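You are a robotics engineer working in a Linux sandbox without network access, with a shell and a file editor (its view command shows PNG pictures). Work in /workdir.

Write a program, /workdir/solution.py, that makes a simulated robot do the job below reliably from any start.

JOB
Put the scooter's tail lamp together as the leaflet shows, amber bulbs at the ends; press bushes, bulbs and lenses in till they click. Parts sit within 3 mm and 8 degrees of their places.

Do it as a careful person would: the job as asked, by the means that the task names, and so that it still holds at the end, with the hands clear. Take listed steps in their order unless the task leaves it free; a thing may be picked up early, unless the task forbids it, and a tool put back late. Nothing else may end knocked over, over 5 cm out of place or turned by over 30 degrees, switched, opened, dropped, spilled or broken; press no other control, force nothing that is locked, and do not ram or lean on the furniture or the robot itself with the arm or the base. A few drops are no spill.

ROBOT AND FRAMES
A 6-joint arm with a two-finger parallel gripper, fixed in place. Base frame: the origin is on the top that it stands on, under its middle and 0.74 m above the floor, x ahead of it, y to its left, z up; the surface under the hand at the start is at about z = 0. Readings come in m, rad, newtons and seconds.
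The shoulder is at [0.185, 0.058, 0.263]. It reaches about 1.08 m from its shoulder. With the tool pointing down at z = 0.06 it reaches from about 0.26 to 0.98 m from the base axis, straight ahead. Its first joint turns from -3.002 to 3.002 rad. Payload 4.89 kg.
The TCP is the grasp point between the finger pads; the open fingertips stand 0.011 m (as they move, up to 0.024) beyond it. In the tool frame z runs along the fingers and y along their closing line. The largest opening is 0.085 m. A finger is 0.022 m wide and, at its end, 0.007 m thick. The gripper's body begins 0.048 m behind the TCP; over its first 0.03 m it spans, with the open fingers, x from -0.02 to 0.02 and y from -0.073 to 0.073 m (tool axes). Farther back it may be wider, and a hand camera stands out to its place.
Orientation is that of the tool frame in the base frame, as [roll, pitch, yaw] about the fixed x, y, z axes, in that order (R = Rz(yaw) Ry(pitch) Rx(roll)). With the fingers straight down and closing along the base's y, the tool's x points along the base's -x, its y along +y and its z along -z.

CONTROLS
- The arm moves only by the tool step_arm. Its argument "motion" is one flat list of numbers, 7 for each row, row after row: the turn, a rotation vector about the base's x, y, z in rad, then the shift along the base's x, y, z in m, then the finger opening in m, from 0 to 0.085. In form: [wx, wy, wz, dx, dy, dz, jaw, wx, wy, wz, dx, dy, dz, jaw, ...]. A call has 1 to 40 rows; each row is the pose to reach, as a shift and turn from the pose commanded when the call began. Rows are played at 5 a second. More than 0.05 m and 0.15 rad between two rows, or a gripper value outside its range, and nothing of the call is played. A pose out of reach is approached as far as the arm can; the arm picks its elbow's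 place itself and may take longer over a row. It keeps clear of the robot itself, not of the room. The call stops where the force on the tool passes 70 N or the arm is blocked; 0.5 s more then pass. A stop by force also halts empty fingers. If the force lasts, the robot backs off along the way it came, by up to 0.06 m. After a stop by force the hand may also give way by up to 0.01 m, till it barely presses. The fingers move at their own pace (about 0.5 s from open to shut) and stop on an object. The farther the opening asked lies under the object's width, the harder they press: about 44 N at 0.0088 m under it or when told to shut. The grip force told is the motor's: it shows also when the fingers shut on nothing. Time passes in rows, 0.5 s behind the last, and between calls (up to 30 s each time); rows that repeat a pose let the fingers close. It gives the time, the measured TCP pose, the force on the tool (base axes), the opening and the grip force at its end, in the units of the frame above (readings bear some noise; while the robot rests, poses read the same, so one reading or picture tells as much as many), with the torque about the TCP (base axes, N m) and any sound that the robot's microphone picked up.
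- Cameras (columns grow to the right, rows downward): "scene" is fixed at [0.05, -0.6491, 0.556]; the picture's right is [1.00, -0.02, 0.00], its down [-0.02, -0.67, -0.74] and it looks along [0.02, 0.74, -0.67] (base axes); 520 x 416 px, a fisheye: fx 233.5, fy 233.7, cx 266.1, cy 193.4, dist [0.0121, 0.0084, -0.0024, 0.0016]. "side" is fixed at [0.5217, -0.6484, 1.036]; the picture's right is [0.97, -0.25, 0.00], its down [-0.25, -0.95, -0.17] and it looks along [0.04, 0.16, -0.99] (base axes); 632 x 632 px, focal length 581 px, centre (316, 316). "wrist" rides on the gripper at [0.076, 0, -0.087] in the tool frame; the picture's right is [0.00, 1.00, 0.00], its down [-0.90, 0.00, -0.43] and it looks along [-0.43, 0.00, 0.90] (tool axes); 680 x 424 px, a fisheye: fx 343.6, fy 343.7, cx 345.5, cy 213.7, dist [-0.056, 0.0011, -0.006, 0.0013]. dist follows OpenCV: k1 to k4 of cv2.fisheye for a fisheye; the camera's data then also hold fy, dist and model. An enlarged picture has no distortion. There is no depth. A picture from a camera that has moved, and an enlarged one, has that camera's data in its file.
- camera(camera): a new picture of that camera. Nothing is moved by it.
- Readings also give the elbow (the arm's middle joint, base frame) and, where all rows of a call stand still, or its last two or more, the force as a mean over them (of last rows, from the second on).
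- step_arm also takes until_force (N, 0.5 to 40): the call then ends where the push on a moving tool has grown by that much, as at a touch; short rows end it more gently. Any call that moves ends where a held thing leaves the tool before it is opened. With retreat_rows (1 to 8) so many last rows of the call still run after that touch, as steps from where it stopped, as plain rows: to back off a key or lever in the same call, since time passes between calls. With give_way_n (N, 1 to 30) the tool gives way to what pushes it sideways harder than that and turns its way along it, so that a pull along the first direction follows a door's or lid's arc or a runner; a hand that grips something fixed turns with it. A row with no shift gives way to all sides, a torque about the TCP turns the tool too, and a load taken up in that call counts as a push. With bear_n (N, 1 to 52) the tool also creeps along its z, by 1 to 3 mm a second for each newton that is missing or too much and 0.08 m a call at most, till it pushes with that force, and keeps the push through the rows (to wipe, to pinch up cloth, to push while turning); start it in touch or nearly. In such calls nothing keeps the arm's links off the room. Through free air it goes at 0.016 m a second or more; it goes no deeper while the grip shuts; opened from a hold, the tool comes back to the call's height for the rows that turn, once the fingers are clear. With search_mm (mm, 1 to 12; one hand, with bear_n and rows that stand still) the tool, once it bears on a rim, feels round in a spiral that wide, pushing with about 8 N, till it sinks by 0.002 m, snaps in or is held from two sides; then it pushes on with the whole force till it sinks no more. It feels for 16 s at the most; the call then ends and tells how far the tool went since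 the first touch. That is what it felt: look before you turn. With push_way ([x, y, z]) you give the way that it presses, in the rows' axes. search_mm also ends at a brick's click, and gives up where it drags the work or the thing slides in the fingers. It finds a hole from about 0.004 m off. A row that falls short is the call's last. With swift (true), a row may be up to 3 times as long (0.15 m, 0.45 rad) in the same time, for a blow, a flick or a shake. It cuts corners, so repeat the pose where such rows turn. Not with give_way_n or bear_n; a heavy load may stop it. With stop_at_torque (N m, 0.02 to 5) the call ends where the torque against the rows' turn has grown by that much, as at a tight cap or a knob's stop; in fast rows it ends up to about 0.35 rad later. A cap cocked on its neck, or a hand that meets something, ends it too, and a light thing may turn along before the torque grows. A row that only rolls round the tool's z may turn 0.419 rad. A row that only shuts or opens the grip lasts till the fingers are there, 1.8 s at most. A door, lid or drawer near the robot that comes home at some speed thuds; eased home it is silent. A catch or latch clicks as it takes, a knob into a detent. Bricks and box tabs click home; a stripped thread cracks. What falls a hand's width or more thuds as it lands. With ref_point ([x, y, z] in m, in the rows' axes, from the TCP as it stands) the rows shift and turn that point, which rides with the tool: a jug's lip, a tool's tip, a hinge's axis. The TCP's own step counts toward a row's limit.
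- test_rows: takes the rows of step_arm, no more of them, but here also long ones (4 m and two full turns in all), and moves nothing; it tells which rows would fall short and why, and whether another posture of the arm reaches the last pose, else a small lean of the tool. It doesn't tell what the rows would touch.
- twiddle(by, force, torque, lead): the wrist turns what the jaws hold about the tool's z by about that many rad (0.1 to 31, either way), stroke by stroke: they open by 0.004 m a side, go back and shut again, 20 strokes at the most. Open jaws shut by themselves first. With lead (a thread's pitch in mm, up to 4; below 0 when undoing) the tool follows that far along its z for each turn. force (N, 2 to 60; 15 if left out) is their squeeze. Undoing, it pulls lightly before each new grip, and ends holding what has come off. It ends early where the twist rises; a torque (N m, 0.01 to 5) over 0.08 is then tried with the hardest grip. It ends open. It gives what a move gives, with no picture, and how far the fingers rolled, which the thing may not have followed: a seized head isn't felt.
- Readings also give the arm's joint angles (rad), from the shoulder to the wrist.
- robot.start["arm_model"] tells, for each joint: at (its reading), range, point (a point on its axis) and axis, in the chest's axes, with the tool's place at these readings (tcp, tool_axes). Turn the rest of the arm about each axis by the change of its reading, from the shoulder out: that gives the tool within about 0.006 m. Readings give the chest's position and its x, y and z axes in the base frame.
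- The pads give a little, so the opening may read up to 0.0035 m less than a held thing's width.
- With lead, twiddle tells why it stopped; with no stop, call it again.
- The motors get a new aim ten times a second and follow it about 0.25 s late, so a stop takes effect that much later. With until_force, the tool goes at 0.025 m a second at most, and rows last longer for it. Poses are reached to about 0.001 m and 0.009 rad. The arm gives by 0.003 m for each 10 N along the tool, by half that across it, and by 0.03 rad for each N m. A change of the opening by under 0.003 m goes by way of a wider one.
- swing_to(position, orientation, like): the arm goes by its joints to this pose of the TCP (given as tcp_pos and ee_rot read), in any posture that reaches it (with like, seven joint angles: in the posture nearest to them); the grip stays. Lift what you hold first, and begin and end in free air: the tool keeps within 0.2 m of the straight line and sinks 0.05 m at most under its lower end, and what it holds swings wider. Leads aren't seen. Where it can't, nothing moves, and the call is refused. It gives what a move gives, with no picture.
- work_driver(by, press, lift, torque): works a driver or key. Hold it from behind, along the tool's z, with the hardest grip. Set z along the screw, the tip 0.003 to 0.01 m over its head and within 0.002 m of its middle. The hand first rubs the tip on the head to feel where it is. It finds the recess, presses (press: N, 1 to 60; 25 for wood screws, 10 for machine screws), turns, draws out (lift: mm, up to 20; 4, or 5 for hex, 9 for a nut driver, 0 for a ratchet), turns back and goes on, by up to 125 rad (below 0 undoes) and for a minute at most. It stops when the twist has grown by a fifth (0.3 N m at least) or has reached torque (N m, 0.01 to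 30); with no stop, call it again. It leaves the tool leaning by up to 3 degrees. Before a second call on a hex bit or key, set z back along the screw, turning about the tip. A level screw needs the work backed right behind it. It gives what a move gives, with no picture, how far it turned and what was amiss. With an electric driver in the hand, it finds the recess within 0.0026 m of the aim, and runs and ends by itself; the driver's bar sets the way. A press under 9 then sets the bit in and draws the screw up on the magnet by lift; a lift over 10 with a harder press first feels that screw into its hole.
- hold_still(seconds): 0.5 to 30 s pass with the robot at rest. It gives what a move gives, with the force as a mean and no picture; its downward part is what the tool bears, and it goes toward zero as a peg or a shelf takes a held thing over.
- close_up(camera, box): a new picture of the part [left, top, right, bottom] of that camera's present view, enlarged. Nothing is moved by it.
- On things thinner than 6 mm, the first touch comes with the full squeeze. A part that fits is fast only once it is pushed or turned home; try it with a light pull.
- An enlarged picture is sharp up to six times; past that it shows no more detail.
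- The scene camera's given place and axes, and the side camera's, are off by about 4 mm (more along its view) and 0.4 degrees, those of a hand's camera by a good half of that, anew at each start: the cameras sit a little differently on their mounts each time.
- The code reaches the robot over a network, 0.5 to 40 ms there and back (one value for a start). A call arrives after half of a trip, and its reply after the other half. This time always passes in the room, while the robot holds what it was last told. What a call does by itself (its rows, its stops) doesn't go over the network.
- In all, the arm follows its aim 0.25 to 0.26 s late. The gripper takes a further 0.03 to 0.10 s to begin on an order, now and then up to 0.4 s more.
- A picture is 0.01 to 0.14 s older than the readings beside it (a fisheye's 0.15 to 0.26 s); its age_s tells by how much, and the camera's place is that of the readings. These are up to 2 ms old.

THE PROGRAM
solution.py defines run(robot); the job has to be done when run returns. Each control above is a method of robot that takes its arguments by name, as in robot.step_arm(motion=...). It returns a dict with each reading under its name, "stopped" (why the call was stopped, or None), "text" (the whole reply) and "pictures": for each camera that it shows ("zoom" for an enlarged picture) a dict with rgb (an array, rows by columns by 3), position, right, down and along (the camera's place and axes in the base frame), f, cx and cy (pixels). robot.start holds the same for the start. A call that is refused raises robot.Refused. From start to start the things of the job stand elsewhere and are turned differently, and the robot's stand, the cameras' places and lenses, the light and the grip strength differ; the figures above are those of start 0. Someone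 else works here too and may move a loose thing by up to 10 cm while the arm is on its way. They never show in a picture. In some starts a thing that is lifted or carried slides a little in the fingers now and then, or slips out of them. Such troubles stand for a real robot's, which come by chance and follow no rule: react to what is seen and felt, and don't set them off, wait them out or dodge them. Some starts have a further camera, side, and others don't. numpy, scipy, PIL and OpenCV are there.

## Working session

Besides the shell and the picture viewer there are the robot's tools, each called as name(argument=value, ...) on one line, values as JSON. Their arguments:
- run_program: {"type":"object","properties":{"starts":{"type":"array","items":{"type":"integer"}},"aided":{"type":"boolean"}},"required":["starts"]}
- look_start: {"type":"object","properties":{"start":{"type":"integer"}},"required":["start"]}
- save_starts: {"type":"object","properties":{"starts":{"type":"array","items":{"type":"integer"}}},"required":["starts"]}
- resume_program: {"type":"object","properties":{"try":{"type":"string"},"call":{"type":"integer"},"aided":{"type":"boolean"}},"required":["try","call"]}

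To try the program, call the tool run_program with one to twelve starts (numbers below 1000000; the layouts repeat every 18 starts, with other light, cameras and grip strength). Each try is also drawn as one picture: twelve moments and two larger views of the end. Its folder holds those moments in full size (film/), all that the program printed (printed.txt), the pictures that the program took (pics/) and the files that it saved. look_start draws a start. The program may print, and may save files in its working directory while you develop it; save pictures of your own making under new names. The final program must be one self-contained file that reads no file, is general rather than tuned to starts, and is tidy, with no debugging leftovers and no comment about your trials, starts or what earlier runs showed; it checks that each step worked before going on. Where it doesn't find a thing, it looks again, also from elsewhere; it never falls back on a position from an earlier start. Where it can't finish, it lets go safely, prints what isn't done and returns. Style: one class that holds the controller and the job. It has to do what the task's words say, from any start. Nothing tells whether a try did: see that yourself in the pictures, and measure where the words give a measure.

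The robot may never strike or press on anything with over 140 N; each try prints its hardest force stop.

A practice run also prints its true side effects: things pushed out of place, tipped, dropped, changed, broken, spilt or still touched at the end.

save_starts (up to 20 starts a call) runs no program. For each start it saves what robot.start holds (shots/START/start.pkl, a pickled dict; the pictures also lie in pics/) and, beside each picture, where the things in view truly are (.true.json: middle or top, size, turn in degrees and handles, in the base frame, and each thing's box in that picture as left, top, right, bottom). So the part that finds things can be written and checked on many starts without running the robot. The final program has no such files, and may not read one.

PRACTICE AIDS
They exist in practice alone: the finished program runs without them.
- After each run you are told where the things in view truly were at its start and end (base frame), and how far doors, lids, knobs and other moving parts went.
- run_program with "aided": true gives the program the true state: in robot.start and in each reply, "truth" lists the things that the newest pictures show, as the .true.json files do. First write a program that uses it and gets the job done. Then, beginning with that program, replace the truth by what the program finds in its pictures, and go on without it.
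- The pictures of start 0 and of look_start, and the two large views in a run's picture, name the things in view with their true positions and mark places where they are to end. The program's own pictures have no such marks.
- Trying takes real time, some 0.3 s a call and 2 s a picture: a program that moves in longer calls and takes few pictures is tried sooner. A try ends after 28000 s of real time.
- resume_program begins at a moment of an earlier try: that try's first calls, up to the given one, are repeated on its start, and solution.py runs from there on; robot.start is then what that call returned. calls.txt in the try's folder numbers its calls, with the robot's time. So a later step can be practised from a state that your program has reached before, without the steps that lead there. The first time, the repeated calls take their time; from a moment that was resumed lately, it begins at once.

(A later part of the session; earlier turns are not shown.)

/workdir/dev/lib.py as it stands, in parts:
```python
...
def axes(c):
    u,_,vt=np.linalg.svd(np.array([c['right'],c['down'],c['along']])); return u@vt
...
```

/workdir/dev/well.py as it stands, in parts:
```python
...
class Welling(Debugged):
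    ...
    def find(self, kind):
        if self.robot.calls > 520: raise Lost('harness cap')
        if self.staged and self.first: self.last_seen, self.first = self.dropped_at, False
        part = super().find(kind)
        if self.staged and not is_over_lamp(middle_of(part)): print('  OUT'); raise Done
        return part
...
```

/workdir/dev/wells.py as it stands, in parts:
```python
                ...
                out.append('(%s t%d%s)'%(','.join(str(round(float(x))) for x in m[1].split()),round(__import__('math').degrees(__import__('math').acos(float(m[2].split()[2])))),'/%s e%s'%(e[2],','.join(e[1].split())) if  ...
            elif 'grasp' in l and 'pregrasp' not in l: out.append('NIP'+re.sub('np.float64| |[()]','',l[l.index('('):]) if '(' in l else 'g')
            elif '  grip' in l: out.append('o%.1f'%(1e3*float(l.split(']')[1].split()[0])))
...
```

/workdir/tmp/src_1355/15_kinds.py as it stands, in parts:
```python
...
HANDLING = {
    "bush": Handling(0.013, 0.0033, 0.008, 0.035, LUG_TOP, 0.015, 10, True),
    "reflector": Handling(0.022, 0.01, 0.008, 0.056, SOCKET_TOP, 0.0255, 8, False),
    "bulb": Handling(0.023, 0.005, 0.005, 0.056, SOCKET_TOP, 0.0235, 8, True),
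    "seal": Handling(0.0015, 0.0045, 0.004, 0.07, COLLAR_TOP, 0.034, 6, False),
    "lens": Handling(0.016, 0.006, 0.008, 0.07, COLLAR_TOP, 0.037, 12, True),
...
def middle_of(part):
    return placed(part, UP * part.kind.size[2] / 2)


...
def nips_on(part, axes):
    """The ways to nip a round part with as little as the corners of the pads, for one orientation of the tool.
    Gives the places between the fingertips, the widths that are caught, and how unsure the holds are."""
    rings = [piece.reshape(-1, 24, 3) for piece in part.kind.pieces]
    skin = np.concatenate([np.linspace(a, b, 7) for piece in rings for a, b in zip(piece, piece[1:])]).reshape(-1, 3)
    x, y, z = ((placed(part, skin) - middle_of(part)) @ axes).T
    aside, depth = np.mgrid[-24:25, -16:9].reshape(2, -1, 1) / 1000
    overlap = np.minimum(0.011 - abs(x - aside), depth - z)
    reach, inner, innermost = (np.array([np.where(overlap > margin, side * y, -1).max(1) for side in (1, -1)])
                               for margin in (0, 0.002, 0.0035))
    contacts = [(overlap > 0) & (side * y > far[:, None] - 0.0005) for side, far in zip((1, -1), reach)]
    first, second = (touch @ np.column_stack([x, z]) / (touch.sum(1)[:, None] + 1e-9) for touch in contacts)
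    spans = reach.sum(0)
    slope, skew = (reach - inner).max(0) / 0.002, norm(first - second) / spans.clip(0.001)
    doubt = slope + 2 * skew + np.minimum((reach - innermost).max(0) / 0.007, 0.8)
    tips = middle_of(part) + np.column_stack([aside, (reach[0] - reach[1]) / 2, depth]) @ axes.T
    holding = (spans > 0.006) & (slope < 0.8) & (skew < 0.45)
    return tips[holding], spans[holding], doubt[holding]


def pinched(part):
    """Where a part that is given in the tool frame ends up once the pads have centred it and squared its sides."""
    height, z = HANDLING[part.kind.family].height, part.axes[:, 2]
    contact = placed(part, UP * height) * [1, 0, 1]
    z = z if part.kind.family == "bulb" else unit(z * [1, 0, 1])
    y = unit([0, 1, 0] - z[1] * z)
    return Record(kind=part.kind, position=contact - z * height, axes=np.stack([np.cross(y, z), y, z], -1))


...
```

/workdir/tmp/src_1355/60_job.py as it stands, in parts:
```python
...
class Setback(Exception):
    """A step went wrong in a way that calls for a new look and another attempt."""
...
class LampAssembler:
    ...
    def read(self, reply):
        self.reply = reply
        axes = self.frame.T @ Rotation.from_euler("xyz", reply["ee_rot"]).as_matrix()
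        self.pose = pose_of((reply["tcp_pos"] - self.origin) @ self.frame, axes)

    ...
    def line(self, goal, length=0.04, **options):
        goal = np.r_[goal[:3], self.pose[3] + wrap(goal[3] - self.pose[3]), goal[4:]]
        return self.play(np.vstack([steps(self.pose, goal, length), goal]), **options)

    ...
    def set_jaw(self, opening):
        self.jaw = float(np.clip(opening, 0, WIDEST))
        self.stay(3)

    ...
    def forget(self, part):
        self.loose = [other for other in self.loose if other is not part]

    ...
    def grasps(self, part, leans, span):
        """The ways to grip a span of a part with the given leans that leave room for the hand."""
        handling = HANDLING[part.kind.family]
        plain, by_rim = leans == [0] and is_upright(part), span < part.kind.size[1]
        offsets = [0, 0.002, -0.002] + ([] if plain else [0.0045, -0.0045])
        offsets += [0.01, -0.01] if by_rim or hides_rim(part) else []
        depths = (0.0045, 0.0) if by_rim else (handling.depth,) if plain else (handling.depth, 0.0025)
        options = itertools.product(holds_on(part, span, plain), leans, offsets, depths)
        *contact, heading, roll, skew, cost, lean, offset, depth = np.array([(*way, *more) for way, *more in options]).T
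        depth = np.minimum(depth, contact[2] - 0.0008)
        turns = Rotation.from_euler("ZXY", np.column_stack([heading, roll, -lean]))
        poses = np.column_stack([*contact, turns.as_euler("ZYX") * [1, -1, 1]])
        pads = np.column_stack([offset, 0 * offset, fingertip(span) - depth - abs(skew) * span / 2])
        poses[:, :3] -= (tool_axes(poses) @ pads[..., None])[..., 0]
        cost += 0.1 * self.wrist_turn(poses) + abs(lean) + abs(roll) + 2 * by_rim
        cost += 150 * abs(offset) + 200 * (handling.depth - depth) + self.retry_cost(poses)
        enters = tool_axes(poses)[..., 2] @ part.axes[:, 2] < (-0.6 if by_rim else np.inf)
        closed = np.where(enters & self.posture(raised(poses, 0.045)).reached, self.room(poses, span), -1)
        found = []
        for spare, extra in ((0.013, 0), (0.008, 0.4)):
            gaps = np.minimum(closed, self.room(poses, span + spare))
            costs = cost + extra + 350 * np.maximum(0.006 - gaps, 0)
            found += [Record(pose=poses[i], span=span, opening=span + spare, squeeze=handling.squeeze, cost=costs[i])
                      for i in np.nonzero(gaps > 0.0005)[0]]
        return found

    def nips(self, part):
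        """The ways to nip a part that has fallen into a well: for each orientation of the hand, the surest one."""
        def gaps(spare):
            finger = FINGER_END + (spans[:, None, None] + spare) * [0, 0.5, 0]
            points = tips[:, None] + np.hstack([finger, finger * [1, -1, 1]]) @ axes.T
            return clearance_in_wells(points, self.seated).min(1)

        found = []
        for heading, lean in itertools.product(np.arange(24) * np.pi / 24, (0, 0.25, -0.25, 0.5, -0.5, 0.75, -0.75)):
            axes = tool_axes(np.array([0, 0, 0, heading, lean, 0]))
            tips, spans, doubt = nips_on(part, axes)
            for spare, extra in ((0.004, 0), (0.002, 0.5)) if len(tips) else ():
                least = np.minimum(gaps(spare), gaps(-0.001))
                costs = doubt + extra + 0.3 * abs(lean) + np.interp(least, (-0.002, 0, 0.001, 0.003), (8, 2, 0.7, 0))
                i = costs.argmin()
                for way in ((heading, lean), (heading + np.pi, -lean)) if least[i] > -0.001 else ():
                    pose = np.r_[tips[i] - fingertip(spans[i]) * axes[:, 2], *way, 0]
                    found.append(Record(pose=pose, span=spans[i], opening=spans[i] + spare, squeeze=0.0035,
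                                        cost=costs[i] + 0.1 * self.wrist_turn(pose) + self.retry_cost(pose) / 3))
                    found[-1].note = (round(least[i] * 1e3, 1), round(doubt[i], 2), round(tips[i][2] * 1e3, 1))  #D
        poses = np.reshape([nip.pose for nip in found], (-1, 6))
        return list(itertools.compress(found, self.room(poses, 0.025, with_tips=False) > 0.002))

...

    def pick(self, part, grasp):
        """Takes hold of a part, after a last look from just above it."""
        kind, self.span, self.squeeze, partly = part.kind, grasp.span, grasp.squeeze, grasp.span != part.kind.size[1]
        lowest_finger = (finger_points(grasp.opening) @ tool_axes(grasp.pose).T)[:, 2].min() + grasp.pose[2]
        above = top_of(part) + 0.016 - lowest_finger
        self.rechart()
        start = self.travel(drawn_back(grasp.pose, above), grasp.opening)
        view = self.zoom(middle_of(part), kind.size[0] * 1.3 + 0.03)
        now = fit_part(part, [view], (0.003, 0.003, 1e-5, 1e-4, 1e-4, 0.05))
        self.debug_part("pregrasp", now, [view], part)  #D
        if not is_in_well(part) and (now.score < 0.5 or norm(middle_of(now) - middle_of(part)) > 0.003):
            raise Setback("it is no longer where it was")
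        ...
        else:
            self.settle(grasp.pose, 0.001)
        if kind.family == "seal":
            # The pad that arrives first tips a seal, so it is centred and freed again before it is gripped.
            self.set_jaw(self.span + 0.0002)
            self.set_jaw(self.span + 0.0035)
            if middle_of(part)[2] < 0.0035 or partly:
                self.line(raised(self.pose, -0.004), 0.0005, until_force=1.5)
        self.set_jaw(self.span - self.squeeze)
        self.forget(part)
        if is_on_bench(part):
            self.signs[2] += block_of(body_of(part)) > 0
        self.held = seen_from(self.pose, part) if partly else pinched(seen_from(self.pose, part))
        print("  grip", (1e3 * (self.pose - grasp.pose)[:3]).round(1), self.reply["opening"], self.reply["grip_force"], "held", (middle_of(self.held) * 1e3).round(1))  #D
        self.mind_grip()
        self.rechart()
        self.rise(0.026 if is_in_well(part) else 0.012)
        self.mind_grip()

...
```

run_program(starts=[0,1,4,5], aided=true)

```text
start 0: the program ran to its end; ended at 715 s after 541 calls; force stops 0; side effects: none; picture: runs/057_start0/film.png
truly, at the start (base frame, m): square reflector middle [0.46, -0.466, 0.012], turned -14.0 degrees; square grey seal middle [0.505, -0.056, 0.011], turned -14.0 degrees; long reflector middle [0.393, -0.214, 0.012], turned -109.0 degrees; long grey seal middle [0.68, -0.22, 0.011], turned -36.0 degrees; square reflector middle [0.351, -0.344, 0.012], turned 4.0 degrees; square grey seal middle [0.554, -0.138, 0.011], turned -43.0 degrees; amber lens middle [0.683, -0.668, 0.014], turned -165.0 degrees; amber flasher bulb middle [0.496, -0.203, 0.017], turned -151.0 degrees; red lens middle [0.739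, -0.507, 0.014], turned -34.0 degrees; clear stop bulb middle [0.625, -0.426, 0.017], turned -146.0 degrees; clear stop bulb middle [0.443, -0.293, 0.017], turned -49.0 degrees; amber lens middle [0.562, -0.583, 0.014], turned -76.0 degrees; amber flasher bulb middle [0.542, -0.429, 0.023], turned -49.0 degrees; blue mounting bush middle [0.806, -0.317, 0.009], turned 121.0 degrees; blue mounting bush middle [0.822, -0.498, 0.009], turned -174.0 degrees; bulb holder block middle [0.526, -0.41, 0.009], turned -49.0 degrees
truly, at the end (base frame, m): square reflector middle [0.46, -0.466, 0.012], turned -14.0 degrees; square grey seal middle [0.505, -0.056, 0.011], turned -14.0 degrees; long reflector middle [0.393, -0.214, 0.012], turned -109.0 degrees; long grey seal middle [0.68, -0.22, 0.011], turned -36.0 degrees; square reflector middle [0.351, -0.344, 0.012], turned 4.0 degrees; square grey seal middle [0.554, -0.138, 0.011], turned -43.0 degrees; amber lens middle [0.683, -0.668, 0.014], turned -165.0 degrees; amber flasher bulb middle [0.496, -0.203, 0.017], turned -151.0 degrees; red lens middle [0.739, -0.507, 0.014], turned -34.0 degrees; clear stop bulb middle [0.625, -0.426, 0.017], turned -146.0 degrees; clear stop bulb middle [0.443, -0.293, 0.017], turned -49.0 degrees; amber lens middle [0.562, -0.583, 0.014], turned -76.0 degrees; amber flasher bulb middle [0.542, -0.429, 0.023], turned -49.0 degrees; blue mounting bush middle [0.806, -0.317, 0.009], turned 121.0 degrees; blue mounting bush middle [0.569, -0.267, 0.033], turned -107.0 degrees; seal rest middle [0.68, -0.22, 0.005], turned -36.0 degrees

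start 1: the program ran to its end; ended at 683 s after 529 calls; force stops 0; side effects: none; picture: runs/057_start1/film.png
truly, at the start (base frame, m): square reflector middle [0.287, -0.229, 0.012], turned -104.0 degrees; square grey seal middle [0.526, -0.081, 0.011], turned -73.0 degrees; long reflector middle [0.456, -0.192, 0.012], turned 137.0 degrees; long grey seal middle [0.708, -0.246, 0.011], turned -50.0 degrees; square reflector middle [0.431, -0.273, 0.012], turned 120.0 degrees; square grey seal middle [0.608, -0.171, 0.011], turned -45.0 degrees; amber lens middle [0.635, -0.632, 0.014], turned -48.0 degrees; amber flasher bulb middle [0.537, -0.458, 0.017], turned 155.0 degrees; red lens middle [0.806, -0.517, 0.014], turned -49.0 degrees; clear stop bulb middle [0.691, -0.534, 0.017], turned 61.0 degrees; clear stop bulb middle [0.449, -0.389, 0.017], turned 162.0 degrees; amber lens middle [0.757, -0.599, 0.014], turned -16.0 degrees; amber flasher bulb middle [0.658, -0.573, 0.017], turned -76.0 degrees; blue mounting bush middle [0.864, -0.486, 0.009], turned -35.0 degrees; blue mounting bush middle [0.596, -0.526, 0.009], turned 79.0 degrees; bulb holder block middle [0.579, -0.44, 0.009], turned -45.0 degrees
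truly, at the end (base frame, m): square reflector middle [0.287, -0.229, 0.012], turned -104.0 degrees; square grey seal middle [0.526, -0.081, 0.011], turned -73.0 degrees; long reflector middle [0.456, -0.192, 0.012], turned 137.0 degrees; long grey seal middle [0.708, -0.246, 0.011], turned -50.0 degrees; square reflector middle [0.431, -0.273, 0.012], turned 120.0 degrees; square grey seal middle [0.608, -0.171, 0.011], turned -45.0 degrees; amber lens middle [0.635, -0.632, 0.014], turned -48.0 degrees; amber flasher bulb middle [0.537, -0.458, 0.017], turned 155.0 degrees; red lens middle [0.806, -0.517, 0.014], turned -49.0 degrees; clear stop bulb middle [0.691, -0.534, 0.017], turned 61.0 degrees; clear stop bulb middle [0.449, -0.389, 0.017], turned 162.0 degrees; amber lens middle [0.757, -0.599, 0.014], turned -16.0 degrees; amber flasher bulb middle [0.658, -0.573, 0.017], turned -76.0 degrees; blue mounting bush middle [0.469, -0.464, 0.009], turned 104.0 degrees; blue mounting bush middle [0.521, -0.531, 0.009], turned -44.0 degrees; bulb holder block middle [0.579, -0.44, 0.009], turned -45.0 degrees

start 4: the program ran to its end; ended at 452 s after 355 calls; force stops 0; side effects: none; picture: runs/057_start4/film.png
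truly, at the start (base frame, m): square reflector middle [0.452, -0.371, 0.012], turned -29.0 degrees; square grey seal middle [0.518, -0.106, 0.011], turned -76.0 degrees; long reflector middle [0.424, -0.239, 0.012], turned 95.0 degrees; long grey seal middle [0.699, -0.254, 0.011], turned -42.0 degrees; square reflector middle [0.634, 0.029, 0.012], turned 77.0 degrees; square grey seal middle [0.633, -0.183, 0.011], turned -47.0 degrees; amber lens middle [0.693, -0.542, 0.014], turned 53.0 degrees; amber flasher bulb middle [0.583, -0.417, 0.023], turned -50.0 degrees; red lens middle [0.813, -0.484, 0.014], turned -139.0 degrees; clear stop bulb middle [0.452, -0.553, 0.017], turned 58.0 degrees; clear stop bulb middle [0.506, -0.478, 0.017], turned -141.0 degrees; amber lens middle [0.756, -0.634, 0.014], turned -66.0 degrees; amber flasher bulb middle [0.548, -0.46, 0.017], turned -130.0 degrees; blue mounting bush middle [0.758, -0.317, 0.009], turned 41.0 degrees; blue mounting bush middle [0.81, -0.321, 0.009], turned 137.0 degrees; bulb holder block middle [0.599, -0.436, 0.009], turned -50.0 degrees
truly, at the end (base frame, m): square reflector middle [0.452, -0.371, 0.012], turned -29.0 degrees; square grey seal middle [0.518, -0.106, 0.011], turned -76.0 degrees; long reflector middle [0.424, -0.239, 0.012], turned 95.0 degrees; long grey seal middle [0.699, -0.254, 0.011], turned -42.0 degrees; square reflector middle [0.634, 0.029, 0.012], turned 77.0 degrees; square grey seal middle [0.633, -0.183, 0.011], turned -47.0 degrees; amber lens middle [0.693, -0.542, 0.014], turned 53.0 degrees; amber flasher bulb middle [0.583, -0.417, 0.023], turned -50.0 degrees; red lens middle [0.813, -0.484, 0.014], turned -139.0 degrees; clear stop bulb middle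 [0.452, -0.553, 0.017], turned 58.0 degrees; clear stop bulb middle [0.506, -0.478, 0.017], turned -141.0 degrees; amber lens middle [0.756, -0.634, 0.014], turned -66.0 degrees; amber flasher bulb middle [0.548, -0.46, 0.017], turned -130.0 degrees; blue mounting bush middle [0.61, -0.313, 0.029], turned -32.0 degrees; blue mounting bush middle [0.562, -0.557, 0.009], turned 166.0 degrees; bulb holder block middle [0.599, -0.436, 0.009], turned -50.0 degrees

start 5: the program ran to its end; ended at 631 s after 475 calls; force stops 0; side effects: none; picture: runs/057_start5/film.png
truly, at the start (base frame, m): square reflector middle [0.509, -0.384, 0.012], turned 32.0 degrees; square grey seal middle [0.623, -0.106, 0.011], turned -28.0 degrees; long reflector middle [0.576, -0.256, 0.012], turned 35.0 degrees; long grey seal middle [0.825, -0.246, 0.011], turned -45.0 degrees; square reflector middle [0.418, -0.421, 0.012], turned -112.0 degrees; square grey seal middle [0.697, -0.15, 0.011], turned -47.0 degrees; amber lens middle [0.589, -0.485, 0.014], turned -131.0 degrees; amber flasher bulb middle [0.67, -0.384, 0.023], turned -59.0 degrees; red lens middle [0.878, -0.479, 0.014], turned -129.0 degrees; clear stop bulb middle [0.654, -0.536, 0.017], turned -71.0 degrees; clear stop bulb middle [0.596, -0.321, 0.017], turned -11.0 degrees; amber lens middle [0.846, -0.667, 0.014], turned 108.0 degrees; amber flasher bulb middle [0.696, -0.426, 0.023], turned -59.0 degrees; blue mounting bush middle [0.855, -0.427, 0.009], turned 44.0 degrees; blue mounting bush middle [0.929, -0.331, 0.009], turned 18.0 degrees; red pole washer middle [0.426, -0.11, 0.019], turned -45.0 degrees
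truly, at the end (base frame, m): square reflector middle [0.509, -0.384, 0.012], turned 32.0 degrees; square grey seal middle [0.623, -0.106, 0.011], turned -28.0 degrees; long reflector middle [0.576, -0.256, 0.012], turned 35.0 degrees; long grey seal middle [0.825, -0.246, 0.011], turned -45.0 degrees; square reflector middle [0.418, -0.421, 0.012], turned -112.0 degrees; square grey seal middle [0.697, -0.15, 0.011], turned -47.0 degrees; amber lens middle [0.589, -0.485, 0.014], turned -131.0 degrees; amber flasher bulb middle [0.67, -0.384, 0.023], turned -59.0 degrees; red lens middle [0.878, -0.479, 0.014], turned -129.0 degrees; clear stop bulb middle [0.654, -0.536, 0.017], turned -71.0 degrees; clear stop bulb middle [0.596, -0.321, 0.017], turned -11.0 degrees; amber lens middle [0.846, -0.667, 0.014], turned 108.0 degrees; amber flasher bulb middle [0.696, -0.426, 0.023], turned -59.0 degrees; blue mounting bush middle [0.75, -0.343, 0.028], turned 132.0 degrees; blue mounting bush middle [0.929, -0.331, 0.009], turned 18.0 degrees; bulb holder block middle [0.683, -0.405, 0.009], turned -59.0 degrees
```

```bash
cd /workdir; python3 dev/wells.py 057 1100
```

```text
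057_start0  0 (79,16,40 t94/94 e0.3,0.2,1.8) NIP3.2,0.31,41.8 o18.3 down (200,-149,9 t90/90 e-0.3,0.5,-0.) OUT
057_start0  1 (73,15,29 t55/61 e-0.1,-0.5,1.2) NIP0.8,1.51,34.8 <a finger met s> (73,16,29 t55/61 e-0.3,0.2,1.1) NIP-0.1,1.15,25.2 o14.4 <it slipped out> (71,14,30 t97/90 e-0.3,-0.,1.) NIP2.6,1.36,38.5 o9.9 down (197,-140,9 t91/90 e-0.4,0.1,0.) OUT
057_start0  2 (-88,15,29 t56/61 e0.3,0.3,1.) NIP1.1,1.92,37.6 o12.1 <it slipped out> (-87,14,29 t56/61 e-0.4,0.9,1.) NIP1.3,1.31,36.6 o7.7 <it slipped out> (-85,15,29 t57/61 e-0.,0.6,1.) NIP1.0,1.15,39.4 o6.3 <it slipped out> (-84,15,29 t52/57 e-0.8,-0.6,1.4) NIP1.0,1.37,38.3 <a finger met s> (-84,15,29 t57/61 e-0.4,-0.6,1.) NIP1.3,1.06,34.8 o4.4 <it slipped out> (-83,16,29 t52/57 e-0.3,0.8,1.3) NIP0.9,1.59,35.6 o12.5 <it slipped out> (-81,15,29 t56/64 e-0.2,-0.1,-0.9) NIP2.6,1.27,35.7 o11.1 <it slipped out> (-79,15,29 t74/80 e-0.6,-0.3,-2.3) NIP3.0,0.93,39.8 o10.6 <it slipped out> (-78,14,30 t99/92 e-0.1,-0.3,-2.8) NIP0.8,0.25,38.4 o18.0 <it slipped out> (-79,15,34 t93/86 e-0.3,0.3,1.5) NIP6.0,1.03,40.5 o6.4 <it slipped out> (-79,16,29 t78/85 e-0.7,0.8,-4.1) NIP0.9,0.56,35.7 o10.2 <it slipped out> (-79,15,35 t98/91 e-0.2,-0.3,1.2) NIP0.7,0.25,35.2 <a finger met s> (-80,15,35 t91/91 e-0.7,-0.4,0.8) NIP3.3,1.29,37.8 o10.4 <it slipped out> (-79,15,35 t98/91 e-0.1,-0.5,1.3) NIP2.9,0.46,39.3 o15.3 <it slipped out> (-79,14,29 t77/82 e-0.7,-0.9,-5.2) NIP2.7,1.87,39.1 o11.4 <it slipped out> GAVE UP harne
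057_start1  0 (90,-14,29 t57/62 e0.4,0.7,1.) NIP1.6,2.29,38.8 o2.5 <it slipped out> (90,-15,29 t56/62 e0.4,0.1,1.1) NIP1.1,1.45,38.6 o7.2 <it slipped out> (92,-14,30 t96/90 e0.4,-0.,0.9) NIP0.8,1.05,28.9 o14.5 <it slipped out> (93,-14,30 t96/90 e0.2,0.2,0.8) NIP0.2,0.93,30.8 o14.9 <it slipped out> (93,-15,29 t81/90 e0.4,0.1,-0.1) NIP1.4,2.01,38.0 o10.1 down (24,-205,9 t90/90 e0.2,0.2,0.) OUT
057_start1  1 (-28,13,29 t55/61 e0.3,0.5,1.2) NIP-0.2,1.57,38.4 o6.6 <it slipped out> (-27,13,29 t52/61 e0.1,0.4,1.3) NIP1.1,1.96,40.4 <a finger met s> (-26,14,29 t57/61 e0.6,0.6,1.) NIP0.5,1.45,35.7 o12.8 <it slipped out> (-26,13,29 t55/61 e0.4,0.5,1.1) NIP0.5,1.39,37.9 o13.2 <it slipped out> (-31,13,30 t96/90 e0.5,-0.3,0.8) NIP-0.4,1.52,29.8 <a finger met s> (-31,13,30 t96/90 e0.5,-0.4,0.8) NIP-0.4,1.88,29.8 <a finger met s> (-31,13,29 t81/90 e0.4,-0.6,-0.1) NIP-0.2,1.89,24.8 o16.3 down (-63,-199,9 t61/61 e0.7,-0.,0.6) OUT
057_start1  2 (71,14,29 t90/90 e1.1,0.,0.) NIP0.7,1.14,29.0 o15.4 <it slipped out> (71,15,29 t90/90 e0.4,0.1,0.) NIP0.5,0.95,35.0 o8.7 <it slipped out> (72,15,30 t96/90 e0.4,0.2,0.8) NIP0.8,1.94,40.0 o8.7 <it slipped out> (74,15,30 t96/90 e0.4,0.,0.8) NIP1.3,1.27,39.7 o5.2 <it slipped out> (71,15,30 t97/90 e0.3,0.5,0.9) NIP1.1,1.38,37.2 o9.9 down (-60,-194,9 t91/90 e0.5,0.8,0.1) OUT
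057_start1  3 ---- 3
CPU 181 s, 315 moves, 102 pictures ['337116', '259836']

057_start4  0 (-32,1,38 t8/8 e0.1,1.3,2.6) NIP3.0,0.07,43.0 o14.2 <it slipped out> (-32,2,38 t11/11 e0.6,0.4,2.1) NIP3.0,0.1,44.1 o14.3 <it slipped out> (-34,2,37 t8/6 e-2.3,0.4,1.7) NIP4.6,0.05,40.2 o17.6 down (-178,2,9 t0/0 e-0.,0.5,-0.5) OUT
057_start4  1 (-67,12,30 t95/90 e0.1,0.1,0.2) <there is no wa> (80,146,9 t0/0 e-0.1,-0.5,-0.5) OUT
057_start4  2 (67,7,29 t55/61 e0.1,0.4,0.7) NIP1.3,1.7,35.3 o15.2 <it slipped out> (67,7,28 t65/71 e-0.2,-0.,-1.1) NIP0.0,1.57,38.6 o11.1 down (64,-182,9 t61/62 e-0.4,0.2,0.1) OUT
057_start4  3 (-2,4,30 t50/61 e-0.5,0.1,1.1) NIP1.5,0.84,35.5 o14.1 <it slipped out> (-2,4,29 t52/61 e-0.5,0.4,0.9) NIP2.5,1.14,35.7 o15.1 down <it slipped out> (71,-195,9 t90/90 e0.2,0.1,-0.5) OUT
057_start5  0 (91,15,30 t172/180 e-0.1,0.4,1.) NIP0.8,0.26,37.2 o7.7 <it slipped out> (90,15,30 t172/180 e-0.5,-0.5,1.2) NIP1.6,0.81,35.6 o9.6 down (-277,-35,9 t180/180 e-0.3,-0.7,0.1) OUT
057_start5  1 (3,1,29 t52/61 e-0.2,-1.,1.8) NIP2.3,1.1,36.3 o13.1 <it slipped out> (3,1,29 t55/62 e-0.6,-0.3,1.6) NIP3.3,1.12,35.6 o5.7 <it slipped out> (4,-1,29 t56/62 e-0.5,-0.3,1.5) NIP3.3,1.19,37.0 o10.9 <it slipped out> (4,-4,29 t57/62 e-0.1,-0.5,1.4) NIP2.2,1.18,34.4 o10.8 <it slipped out> (2,-7,29 t54/62 e-0.8,-0.6,1.7) NIP1.3,0.89,35.3 o14.4 <it slipped out> (2,-7,29 t54/62 e-0.8,-0.6,1.7) NIP1.5,1.09,36.3 o15.8 <it slipped out> (3,-7,29 t55/62 e-1.,0.3,1.6) NIP1.2,0.44,35.7 o16.0 <it slipped out> (3,-7,29 t56/62 e-0.1,-0.3,1.5) NIP1.7,1.03,39.3 o15.1 <it slipped out> (3,-7,29 t57/61 e0.1,-0.2,1.4) NIP1.0,1.12,35.0 o13.1 <it slipped out> (3,-8,29 t56/62 e0.1,-1.,1.5) NIP1.1,1.14,35.1 o13.1 <it slipped out> (3,-7,29 t57/62 e0.1,-0.2,1.4) NIP1.8,1.27,39.3 o13.3 <it slipped out> (3,-7,29 t57/62 e-0.1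,-0.3,1.4) NIP1.1,0.8,38.5 o15.1 <it slipped out> (2,-7,29 t54/62 e-0.6,-0.5,1.7) NIP1.2,1.4,35.2 o13.2 <it slipped out> (2,-6,29 t54/62 e-0.6,-0.4,1.7) NIP1.2,1.12,35.2 o13.8 <it slipped out> (2,-7,29 t56/62 e-0.6,-0.6,1.5) NIP1.6,1.52,39.1 o13.9 <it slipped out> (2,-6,29 t55/62 e-0.7,0.,1.6) NIP
```

```bash
cd /workdir && cp -r src tmp/src_1425 && python3 - <<'E'
p='src/15_kinds.py'; s=open(p).read()
old=s[s.index("    doubt = slope + 2 * skew"):s.index("def pinched")]
new='''    doubt = slope + 2 * skew + np.minimum((reach - innermost).max(0) / 0.007, 0.8)
    # Pads that cover the middle of a part turn it till it is held, however it lies.
    cover = np.minimum(0.011 - abs(aside), depth)[:, 0]
    doubt = np.where(cover > 0.002, doubt.clip(0, 0.4), doubt + 40 * (0.002 - cover))
    tips = middle_of(part) + np.column_stack([aside, (reach[0] - reach[1]) / 2, depth]) @ axes.T
    holding = (spans > 0.004) & (doubt < 4)
    return tips[holding], spans[holding], doubt[holding]


'''
s=s.replace(old,new); open(p,'w').write(s)
p='src/60_job.py'; s=open(p).read()
s=s.replace('''                    found.append(Record(pose=pose, span=spans[i], opening=spans[i] + spare, squeeze=0.0035,
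''','''                    found.append(Record(pose=pose, span=spans[i], opening=spans[i] + spare, is_nip=True,
''')
s=s.replace("opening=span + spare, squeeze=handling.squeeze, cost=costs[i])","opening=span + spare, is_nip=False, cost=costs[i])")
s=s.replace('''        kind, self.span, self.squeeze, partly = part.kind, grasp.span, grasp.squeeze, grasp.span != part.kind.size[1]
''','''        kind, partly = part.kind, grasp.span != part.kind.size[1]
        self.span, self.squeeze = grasp.span, HANDLING[kind.family].squeeze
''')
s=s.replace('''        self.set_jaw(self.span - self.squeeze)
        self.forget(part)
''','''        if grasp.is_nip:
            self.close_till_felt(start)
        else:
            self.set_jaw(self.span - self.squeeze)
        self.forget(part)
''')
s=s.replace('''    def pick(self, part, grasp):
''','''    def close_till_felt(self, way_out):
        """Closes the fingers step by step till they press on something, however wide it is."""
        while self.reply["opening"] < self.jaw + 0.003:
            if self.jaw == 0:
                self.line(way_out, 0.008)
                raise Setback("the fingers caught nothing")
            self.set_jaw(self.jaw - 0.0035)
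        self.span, self.squeeze = self.reply["opening"], self.reply["opening"] - self.jaw

    def pick(self, part, grasp):
''')
open(p,'w').write(s)
E
sed -i 's/self.robot.calls > 520/self.robot.calls > 480/' dev/well.py
OMP_NUM_THREADS=1 timeout 300 python3 dev/t43.py | sed 's/np.float64//g'; dev/build.sh debug dev/well.py
```

```text
[ 2. 11. 29.] [ 0.  0. -1.] 603 6.2s ([112.0, -29.0], (9.7), 4, (0.5), [3.0, 0.28, 38.1])
[-95.   8.  28.] [0.  0.9 0.5] 382 6.3s ([142.0, -14.0], (14.0), 4, (3.03), [0.9, 2.0, 35.5])
[-86.   4.  43.] [0. 0. 1.] 612 7.1s ([60.0, 14.0], (18.0), 4, (0.1), [3.2, 0.02, 43.0])
[ 32. -15.  29.] [ 0.  0. -1.] 168 6.2s ([135.0, 14.0], (8.5), 4, (2.83), [1.2, 1.99, 35.4])
[-66.  12.  29.] [ 0.  0. -1.] 285 6.3s ([38.0, -14.0], (9.1), 4, (1.98), [0.9, 1.08, 35.2])
[88. 12. 29.] [-0.5  0.9  0. ] 320 5.8s ([68.0, -29.0], (14.7), 4, (2.93), [1.1, 2.08, 37.8])
[ 1.  1. 29.] [-1.   0.2  0. ] 613 5.8s ([38.0, -43.0], (17.5), 4, (1.72), [2.2, 1.14, 36.4])
[33.  2. 34.] [0. 0. 1.] 614 7.0s ([7.0, 0.0], (17.9), 4, (0.36), [3.1, 0.26, 38.3])
[ 68. -12.  29.] [ 0.8 -0.7  0. ] 310 6.0s ([52.0, 14.0], (9.4), 4, (1.95), [1.3, 1.27, 37.1])
[-5. -5. 29.] [0.6 0.8 0. ] 614 6.1s ([142.0, 29.0], (9.4), 4, (1.02), [2.8, 0.64, 37.2])
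[-33. -15.  29.] [0. 0. 1.] 131 6.8s ([45.0, 14.0], (12.7), 4, (2.79), [1.5, 2.14, 36.4])
[ 9. 14. 29.] [-0.9  0.   0.5] 477 6.3s ([90.0, -43.0], (9.5), 4, (1.63), [2.2, 1.13, 38.3])
[67.  8. 29.] [ 0.9 -0.4  0. ] 548 6.2s ([142.0, 0.0], (18.6), 4, (1.98), [1.0, 1.15, 30.0])
[ 30. -14.  29.] [ 0.  0. -1.] 355 6.2s ([128.0, 14.0], (9.1), 4, (1.91), [1.1, 1.08, 35.2])
[30. 15. 29.] [ 0.  0. -1.] 329 6.1s ([52.0, -14.0], (9.1), 4, (2.02), [0.9, 1.08, 35.2])
[-33.  13.  29.] [ 0.6 -0.8  0. ] 338 5.5s ([38.0, 43.0], (9.2), 4, (2.64), [0.7, 1.22, 42.2])
1963 solution.py
```

run_program(starts=[0,4,5], aided=true)

```text
start 0: the program ran to its end; ended at 385 s after 313 calls; force stops 0; side effects: none; picture: runs/058_start0/film.png
truly, at the start (base frame, m): square reflector middle [0.46, -0.466, 0.012], turned -14.0 degrees; square grey seal middle [0.505, -0.056, 0.011], turned -14.0 degrees; long reflector middle [0.393, -0.214, 0.012], turned -109.0 degrees; long grey seal middle [0.68, -0.22, 0.011], turned -36.0 degrees; square reflector middle [0.351, -0.344, 0.012], turned 4.0 degrees; square grey seal middle [0.554, -0.138, 0.011], turned -43.0 degrees; amber lens middle [0.683, -0.668, 0.014], turned -165.0 degrees; amber flasher bulb middle [0.496, -0.203, 0.017], turned -151.0 degrees; red lens middle [0.739, -0.507, 0.014], turned -34.0 degrees; clear stop bulb middle [0.625, -0.426, 0.017], turned -146.0 degrees; clear stop bulb middle [0.443, -0.293, 0.017], turned -49.0 degrees; amber lens middle [0.562, -0.583, 0.014], turned -76.0 degrees; amber flasher bulb middle [0.542, -0.429, 0.023], turned -49.0 degrees; blue mounting bush middle [0.806, -0.317, 0.009], turned 121.0 degrees; blue mounting bush middle [0.822, -0.498,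 0.009], turned -174.0 degrees; bulb holder block middle [0.526, -0.41, 0.009], turned -49.0 degrees
truly, at the end (base frame, m): square reflector middle [0.46, -0.466, 0.012], turned -14.0 degrees; square grey seal middle [0.505, -0.056, 0.011], turned -14.0 degrees; long reflector middle [0.393, -0.214, 0.012], turned -109.0 degrees; long grey seal middle [0.68, -0.22, 0.011], turned -36.0 degrees; square reflector middle [0.351, -0.344, 0.012], turned 4.0 degrees; square grey seal middle [0.554, -0.138, 0.011], turned -43.0 degrees; amber lens middle [0.683, -0.668, 0.014], turned -165.0 degrees; amber flasher bulb middle [0.496, -0.203, 0.017], turned -151.0 degrees; red lens middle [0.739, -0.507, 0.014], turned -34.0 degrees; clear stop bulb middle [0.625, -0.426, 0.017], turned -146.0 degrees; clear stop bulb middle [0.443, -0.293, 0.017], turned -49.0 degrees; amber lens middle [0.562, -0.583, 0.014], turned -76.0 degrees; amber flasher bulb middle [0.542, -0.429, 0.023], turned -49.0 degrees; blue mounting bush middle [0.653, -0.576, 0.009], turned 76.0 degrees; blue mounting bush middle [0.453, -0.537, 0.009], turned -162.0 degrees; bulb holder block middle [0.526, -0.41, 0.009], turned -49.0 degrees

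start 4: the program ran to its end; ended at 674 s after 456 calls; force stops 1, the hardest at 70 N; side effects: none; picture: runs/058_start4/film.png
truly, at the start (base frame, m): square reflector middle [0.452, -0.371, 0.012], turned -29.0 degrees; square grey seal middle [0.518, -0.106, 0.011], turned -76.0 degrees; long reflector middle [0.424, -0.239, 0.012], turned 95.0 degrees; long grey seal middle [0.699, -0.254, 0.011], turned -42.0 degrees; square reflector middle [0.634, 0.029, 0.012], turned 77.0 degrees; square grey seal middle [0.633, -0.183, 0.011], turned -47.0 degrees; amber lens middle [0.693, -0.542, 0.014], turned 53.0 degrees; amber flasher bulb middle [0.583, -0.417, 0.023], turned -50.0 degrees; red lens middle [0.813, -0.484, 0.014], turned -139.0 degrees; clear stop bulb middle [0.452, -0.553, 0.017], turned 58.0 degrees; clear stop bulb middle [0.506, -0.478, 0.017], turned -141.0 degrees; amber lens middle [0.756, -0.634, 0.014], turned -66.0 degrees; amber flasher bulb middle [0.548, -0.46, 0.017], turned -130.0 degrees; blue mounting bush middle [0.758, -0.317, 0.009], turned 41.0 degrees; blue mounting bush middle [0.81, -0.321, 0.009], turned 137.0 degrees; bulb holder block middle [0.599, -0.436, 0.009], turned -50.0 degrees
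truly, at the end (base frame, m): square reflector middle [0.452, -0.371, 0.012], turned -29.0 degrees; square grey seal middle [0.518, -0.106, 0.011], turned -76.0 degrees; long reflector middle [0.424, -0.239, 0.012], turned 95.0 degrees; long grey seal middle [0.699, -0.254, 0.011], turned -42.0 degrees; square reflector middle [0.634, 0.029, 0.012], turned 77.0 degrees; square grey seal middle [0.633, -0.183, 0.011], turned -47.0 degrees; amber lens middle [0.693, -0.542, 0.014], turned 53.0 degrees; amber flasher bulb middle [0.583, -0.417, 0.023], turned -50.0 degrees; red lens middle [0.813, -0.484, 0.014], turned -139.0 degrees; clear stop bulb middle [0.452, -0.553, 0.017], turned 58.0 degrees; clear stop bulb middle [0.506, -0.478, 0.017], turned -141.0 degrees; amber lens middle [0.756, -0.634, 0.014], turned -66.0 degrees; amber flasher bulb middle [0.548, -0.46, 0.017], turned -130.0 degrees; blue mounting bush middle [0.62, -0.35, 0.028], turned 32.0 degrees; blue mounting bush middle [0.81, -0.321, 0.009], turned 137.0 degrees; bulb holder block middle [0.599, -0.436, 0.009], turned -50.0 degrees

start 5: the program ran to its end; ended at 587 s after 433 calls; force stops 0; side effects: none; picture: runs/058_start5/film.png
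truly, at the start (base frame, m): square reflector middle [0.509, -0.384, 0.012], turned 32.0 degrees; square grey seal middle [0.623, -0.106, 0.011], turned -28.0 degrees; long reflector middle [0.576, -0.256, 0.012], turned 35.0 degrees; long grey seal middle [0.825, -0.246, 0.011], turned -45.0 degrees; square reflector middle [0.418, -0.421, 0.012], turned -112.0 degrees; square grey seal middle [0.697, -0.15, 0.011], turned -47.0 degrees; amber lens middle [0.589, -0.485, 0.014], turned -131.0 degrees; amber flasher bulb middle [0.67, -0.384, 0.023], turned -59.0 degrees; red lens middle [0.878, -0.479, 0.014], turned -129.0 degrees; clear stop bulb middle [0.654, -0.536, 0.017], turned -71.0 degrees; clear stop bulb middle [0.596, -0.321, 0.017], turned -11.0 degrees; amber lens middle [0.846, -0.667, 0.014], turned 108.0 degrees; amber flasher bulb middle [0.696, -0.426, 0.023], turned -59.0 degrees; blue mounting bush middle [0.855, -0.427, 0.009], turned 44.0 degrees; blue mounting bush middle [0.929, -0.331, 0.009], turned 18.0 degrees; red pole washer middle [0.426, -0.11, 0.019], turned -45.0 degrees
truly, at the end (base frame, m): square reflector middle [0.509, -0.384, 0.012], turned 32.0 degrees; square grey seal middle [0.623, -0.106, 0.011], turned -28.0 degrees; long reflector middle [0.576, -0.256, 0.012], turned 35.0 degrees; long grey seal middle [0.825, -0.246, 0.011], turned -45.0 degrees; square reflector middle [0.418, -0.421, 0.012], turned -112.0 degrees; square grey seal middle [0.697, -0.15, 0.011], turned -47.0 degrees; amber lens middle [0.589, -0.485, 0.014], turned -131.0 degrees; amber flasher bulb middle [0.67, -0.384, 0.023], turned -59.0 degrees; red lens middle [0.878, -0.479, 0.014], turned -129.0 degrees; clear stop bulb middle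 [0.654, -0.536, 0.017], turned -71.0 degrees; clear stop bulb middle [0.596, -0.321, 0.017], turned -11.0 degrees; amber lens middle [0.846, -0.667, 0.014], turned 108.0 degrees; amber flasher bulb middle [0.696, -0.426, 0.023], turned -59.0 degrees; blue mounting bush middle [0.791, -0.391, 0.029], turned 45.0 degrees; blue mounting bush middle [0.929, -0.331, 0.009], turned 18.0 degrees; bulb holder block middle [0.683, -0.405, 0.009], turned -59.0 degrees
```

```bash
cd /workdir; python3 dev/wells.py 058 1000
```

```text
058_start0  0 (74,14,29 t54/61 e-0.5,-0.4,1.4) NIP1.0,1.67,35.6 o10.5 down (-50,-277,9 t61/61 e-0.7,0.2,0.7) OUT
058_start0  1 (71,-13,29 t180/180 e-0.1,-0.2,0.4) NIP1.2,0.58,38.8 o10.2 down (263,33,9 t0/0 e-0.3,0.9,0.1) OUT
058_start0  2 (-77,15,39 t93/88 e-0.3,-0.,0.7) NIP3.1,0.55,37.6 o18.0 down (-105,-241,9 t91/90 e-0.6,0.4,0.2) OUT
058_start0  3 (47,-5,50 t107/118 e-0.3,-0.3,1.3) NIP5.2,0.06,45.2 o19.2 down (31,-258,9 t90/90 e-0.2,-0.2,0.1) OUT
058_start4  0 (-32,-11,29 t57/62 e-0.2,0.,0.7) NIP0.7,1.65,38.4 <the fingers ca> (-33,-9,29 t57/62 e-0.,0.2,0.7) NIP1.4,2.12,37.9 <the fingers ca> (-34,-9,29 t57/62 e0.3,0.1,0.7) NIP0.9,1.65,34.9 o3.0 <it slipped out> (-34,-7,29 t52/58 e0.3,0.4,1.) NIP1.0,1.87,35.0 <the fingers ca> (-34,-7,30 t46/51 e-0.3,0.5,0.4) NIP3.0,2.8,40.0 o5.2 <it slipped out> (-34,-7,30 t45/49 e-0.6,-0.1,0.5) NIP1.1,1.35,29.8 o14.4 <it slipped out> (-34,-7,29 t57/62 e0.1,-0.,0.7) NIP1.4,2.39,40.0 <the fingers ca> (-34,-7,29 t56/60 e-0.5,0.5,0.8) NIP3.7,3.11,44.4 <the fingers ca> (-34,-7,29 t54/60 e-0.3,0.5,0.9) NIP1.1,1.92,35.1 <a finger met s> (-34,-7,29 t57/62 e-0.3,-0.1,0.6) NIP1.1,2.22,39.1 o11.1 <it slipped out> (-34,-7,30 t49/55 e0.2,0.2,1.3) NIP0.7,1.53,28.6 o14.6 <it slipped out> (-34,-8,29 t57/62 e0.4,-0.2,0.6) NIP1.1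,2.35,39.5 <the fingers ca> (-34,-7,29 t51/58 e-0.4,0.1,1.1) NIP3.3,3.0,44.0 <the fingers ca> (-34,-7,29 t57/61 e-0.1,0.5,0.7) NIP1.4,1.79,35.6 o3.2 <it slipped out> (-34,-6,30 t48/53 e-0.3,0.1,1.4) NI
058_start5  0 (73,-13,29 t55/61 e-0.3,-0.3,1.2) NIP2.9,2.65,40.3 <the fingers ca> (73,-12,29 t57/62 e-0.4,-0.4,1.) NIP1.0,1.57,31.0 o14.2 <it slipped out> (69,-15,30 t97/90 e0.6,0.,0.9) NIP1.5,3.74,38.0 <the fingers ca> (67,-13,29 t82/90 e-0.2,0.,-0.) NIP0.6,2.22,27.4 o14.2 <it slipped out> (66,-14,29 t80/90 e-0.8,-0.1,-0.1) NIP-0.1,2.09,27.0 <a finger met s> (66,-14,29 t82/90 e-0.8,-0.2,-0.) NIP0.9,3.34,34.9 <the fingers ca> (66,-14,30 t94/90 e0.3,0.,0.6) NIP1.0,3.78,39.8 <the fingers ca> (66,-15,29 t90/90 e0.1,-0.4,0.) NIP0.7,3.76,37.1 <the fingers ca> (67,-14,30 t93/90 e0.5,0.,0.5) NIP1.2,3.74,39.7 <the fingers ca> (67,-15,29 t93/90 e0.4,-0.,0.5) NIP0.3,2.57,29.4 <a finger met s> (66,-15,29 t93/90 e0.2,-0.2,0.4) NIP0.0,2.66,26.9 o15.5 <it slipped out> (66,-14,29 t80/90 e-0.6,-0.2,-0.) NIP0.3,3.38,34.9 <a finger met s> (66,-14,29 t80/90 e-0.8,-0.4,-0.) NIP0.6,2.76,41.3 <the fingers ca> (66,-15,29 t90/90 e0.3,-0.2,0.) NIP0.1,2.3,29.0 <a finger met s> (66,-15,29 t93/90 e0.3,-0.4,0.4) NIP0.7,3.96,35.
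```

```bash
cd /workdir; grep -n -B8 -A6 "force" runs/058_start4/trace.txt | cut -c1-220 | head -50; grep -n "met:" runs/058_start[45]/trace.txt | cut -c1-230
```

```text
84-  grip [ 1.1 -1.6  4.5] 0.0032 8.7 held [-12.8  -1.3  32.7]
85-     [590 s]  stopped in row 3: the held thing left the tool; the commande 0.0001
86-blue bush: it slipped out of the fingers; trying again
87-   examined [76, 77] [-33.5  -6.5  29.7] z [ 0.34 -0.66  0.67] [0.94 0.95]  err [-0.3  0.1  1.4] tilt 53
88-  grasp  [-0.021 -0.001  0.054  3.796  0.     0.   ] 0.022 3.4 (np.float64(0.8), np.float64(1.38), np.float64(29.7))
89-   pregrasp [78] [-33.4  -6.4  29.7] z [ 0.34 -0.65  0.67] [0.9] moved [ 0.1  0.1 -0. ] err [-0.3  0.2  1.4] tilt 53
90-   met: off [ 0.6 -0.   1.3] turn [-6.276  0.    -0.004] tip [-20.9  -0.7  31.2] F [-0.2 -0.6 -0.2] M [-0.027  0.024  0.01 ] open 0.0225 0.0223
91-  grip [0.5 0.  1.3] 0.0143 18.1 held [-13.4  -3.   25.7]
92:     [624 s]  stopped in row 4: the force on the tool passed its limit at  0.0079
93-blue bush: it slipped out of the fingers; trying again
94-   examined [80, 81] [-33.5  -7.3  29. ] z [ 0.46 -0.7   0.54] [0.87 0.94]  err [0.3 0.  0.7] tilt 61
95-  grasp RIM [-0.034 -0.007  0.063  2.88  -0.5    0.   ] 0.012 3.76 (np.float64(1.9), np.float64(2.66), np.float64(41.0))
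96-   pregrasp [82] [-33.3  -7.5  29. ] z [ 0.46 -0.7   0.54] [0.91] moved [ 0.3 -0.2 -0. ] err [ 0.6 -0.2  0.7] tilt 61
97-  grip [ 0.2 -0.   1.2] 0.0048 5.4 held [-17.    0.1  30.3]
98-     [669 s]  stopped in row 3: the held thing left the tool; the commande 0.0
runs/058_start4/trace.txt:28:   met: off [ 0.7 -0.8  1.7] turn [0.006 0.    0.007] tip [-23.7  -3.5  36.7] F [-0.2 -1.7 -1.1] M [ 0.043  0.034 -0.   ] open 0.014 0.0134
runs/058_start4/trace.txt:46:   met: off [ 0.1 -0.3  1.5] turn [-0.001  0.    -0.002] tip [-22.6  -3.6  41.4] F [-1.  -0.4 -0.9] M [-0.021 -0.017 -0.008] open 0.013 0.0127
runs/058_start4/trace.txt:57:   met: off [-1.   0.7  6.3] turn [ 0.002 -0.002 -0.001] tip [-25.1  -1.9  41.4] F [ 0.8 -0.8 -1.1] M [-0.004  0.005  0.022] open 0.0132 0.013
runs/058_start4/trace.txt:83:   met: off [ 0.5 -0.9  1.6] turn [-6.281 -0.003  0.007] tip [-24.3  -4.4  37.2] F [ 0.4  0.6 -0.5] M [-0.022  0.018  0.036] open 0.013 0.0128
runs/058_start4/trace.txt:90:   met: off [ 0.6 -0.   1.3] turn [-6.276  0.    -0.004] tip [-20.9  -0.7  31.2] F [-0.2 -0.6 -0.2] M [-0.027  0.024  0.01 ] open 0.0225 0.0223
runs/058_start5/trace.txt:33:   met: off [-0.5  0.   8.4] turn [ 0.004 -0.    -0.002] tip [78.1 -2.3 35.6] F [ 0.4 -0.6 -1.1] M [-0.005 -0.01   0.022] open 0.0201 0.0201
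runs/058_start5/trace.txt:58:   met: off [-0.   0.1  3.9] turn [-6.287  0.    -0.004] tip [77.1 -3.8 33.4] F [-0.2 -0.3 -0.7] M [0.   0.01 0.03] open 0.0183 0.0181
runs/058_start5/trace.txt:69:   met: off [0.8 0.5 4.5] turn [-0.    -0.002 -0.   ] tip [75.9 -6.7 39.5] F [-0.8  0.8 -1.4] M [ 0.005 -0.022 -0.04 ] open 0.0143 0.0139
runs/058_start5/trace.txt:79:   met: off [ 0.6 -0.2  8.2] turn [-6.28   0.001  0.004] tip [77.8 -4.5 37.3] F [ 0.8 -1.1  0.4] M [-0.01  0.04 -0.03] open 0.0171 0.018
runs/058_start5/trace.txt:84:   met: off [ 1.4 -0.3  3.9] turn [-6.276  0.003 -0.007] tip [76.1 -9.3 39.3] F [ 0.1 -0.2 -1.1] M [-0.008 -0.019 -0.01 ] open 0.0088 0.0098
runs/058_start5/trace.txt:89:   met: off [ 0.4 -0.1  2.6] turn [-6.287 -0.008 -0.002] tip [73.4 -6.6 40.8] F [ 0.5 -0.  -0.9] M [ 0.013 -0.011 -0.017] open 0.0099 0.0102
```

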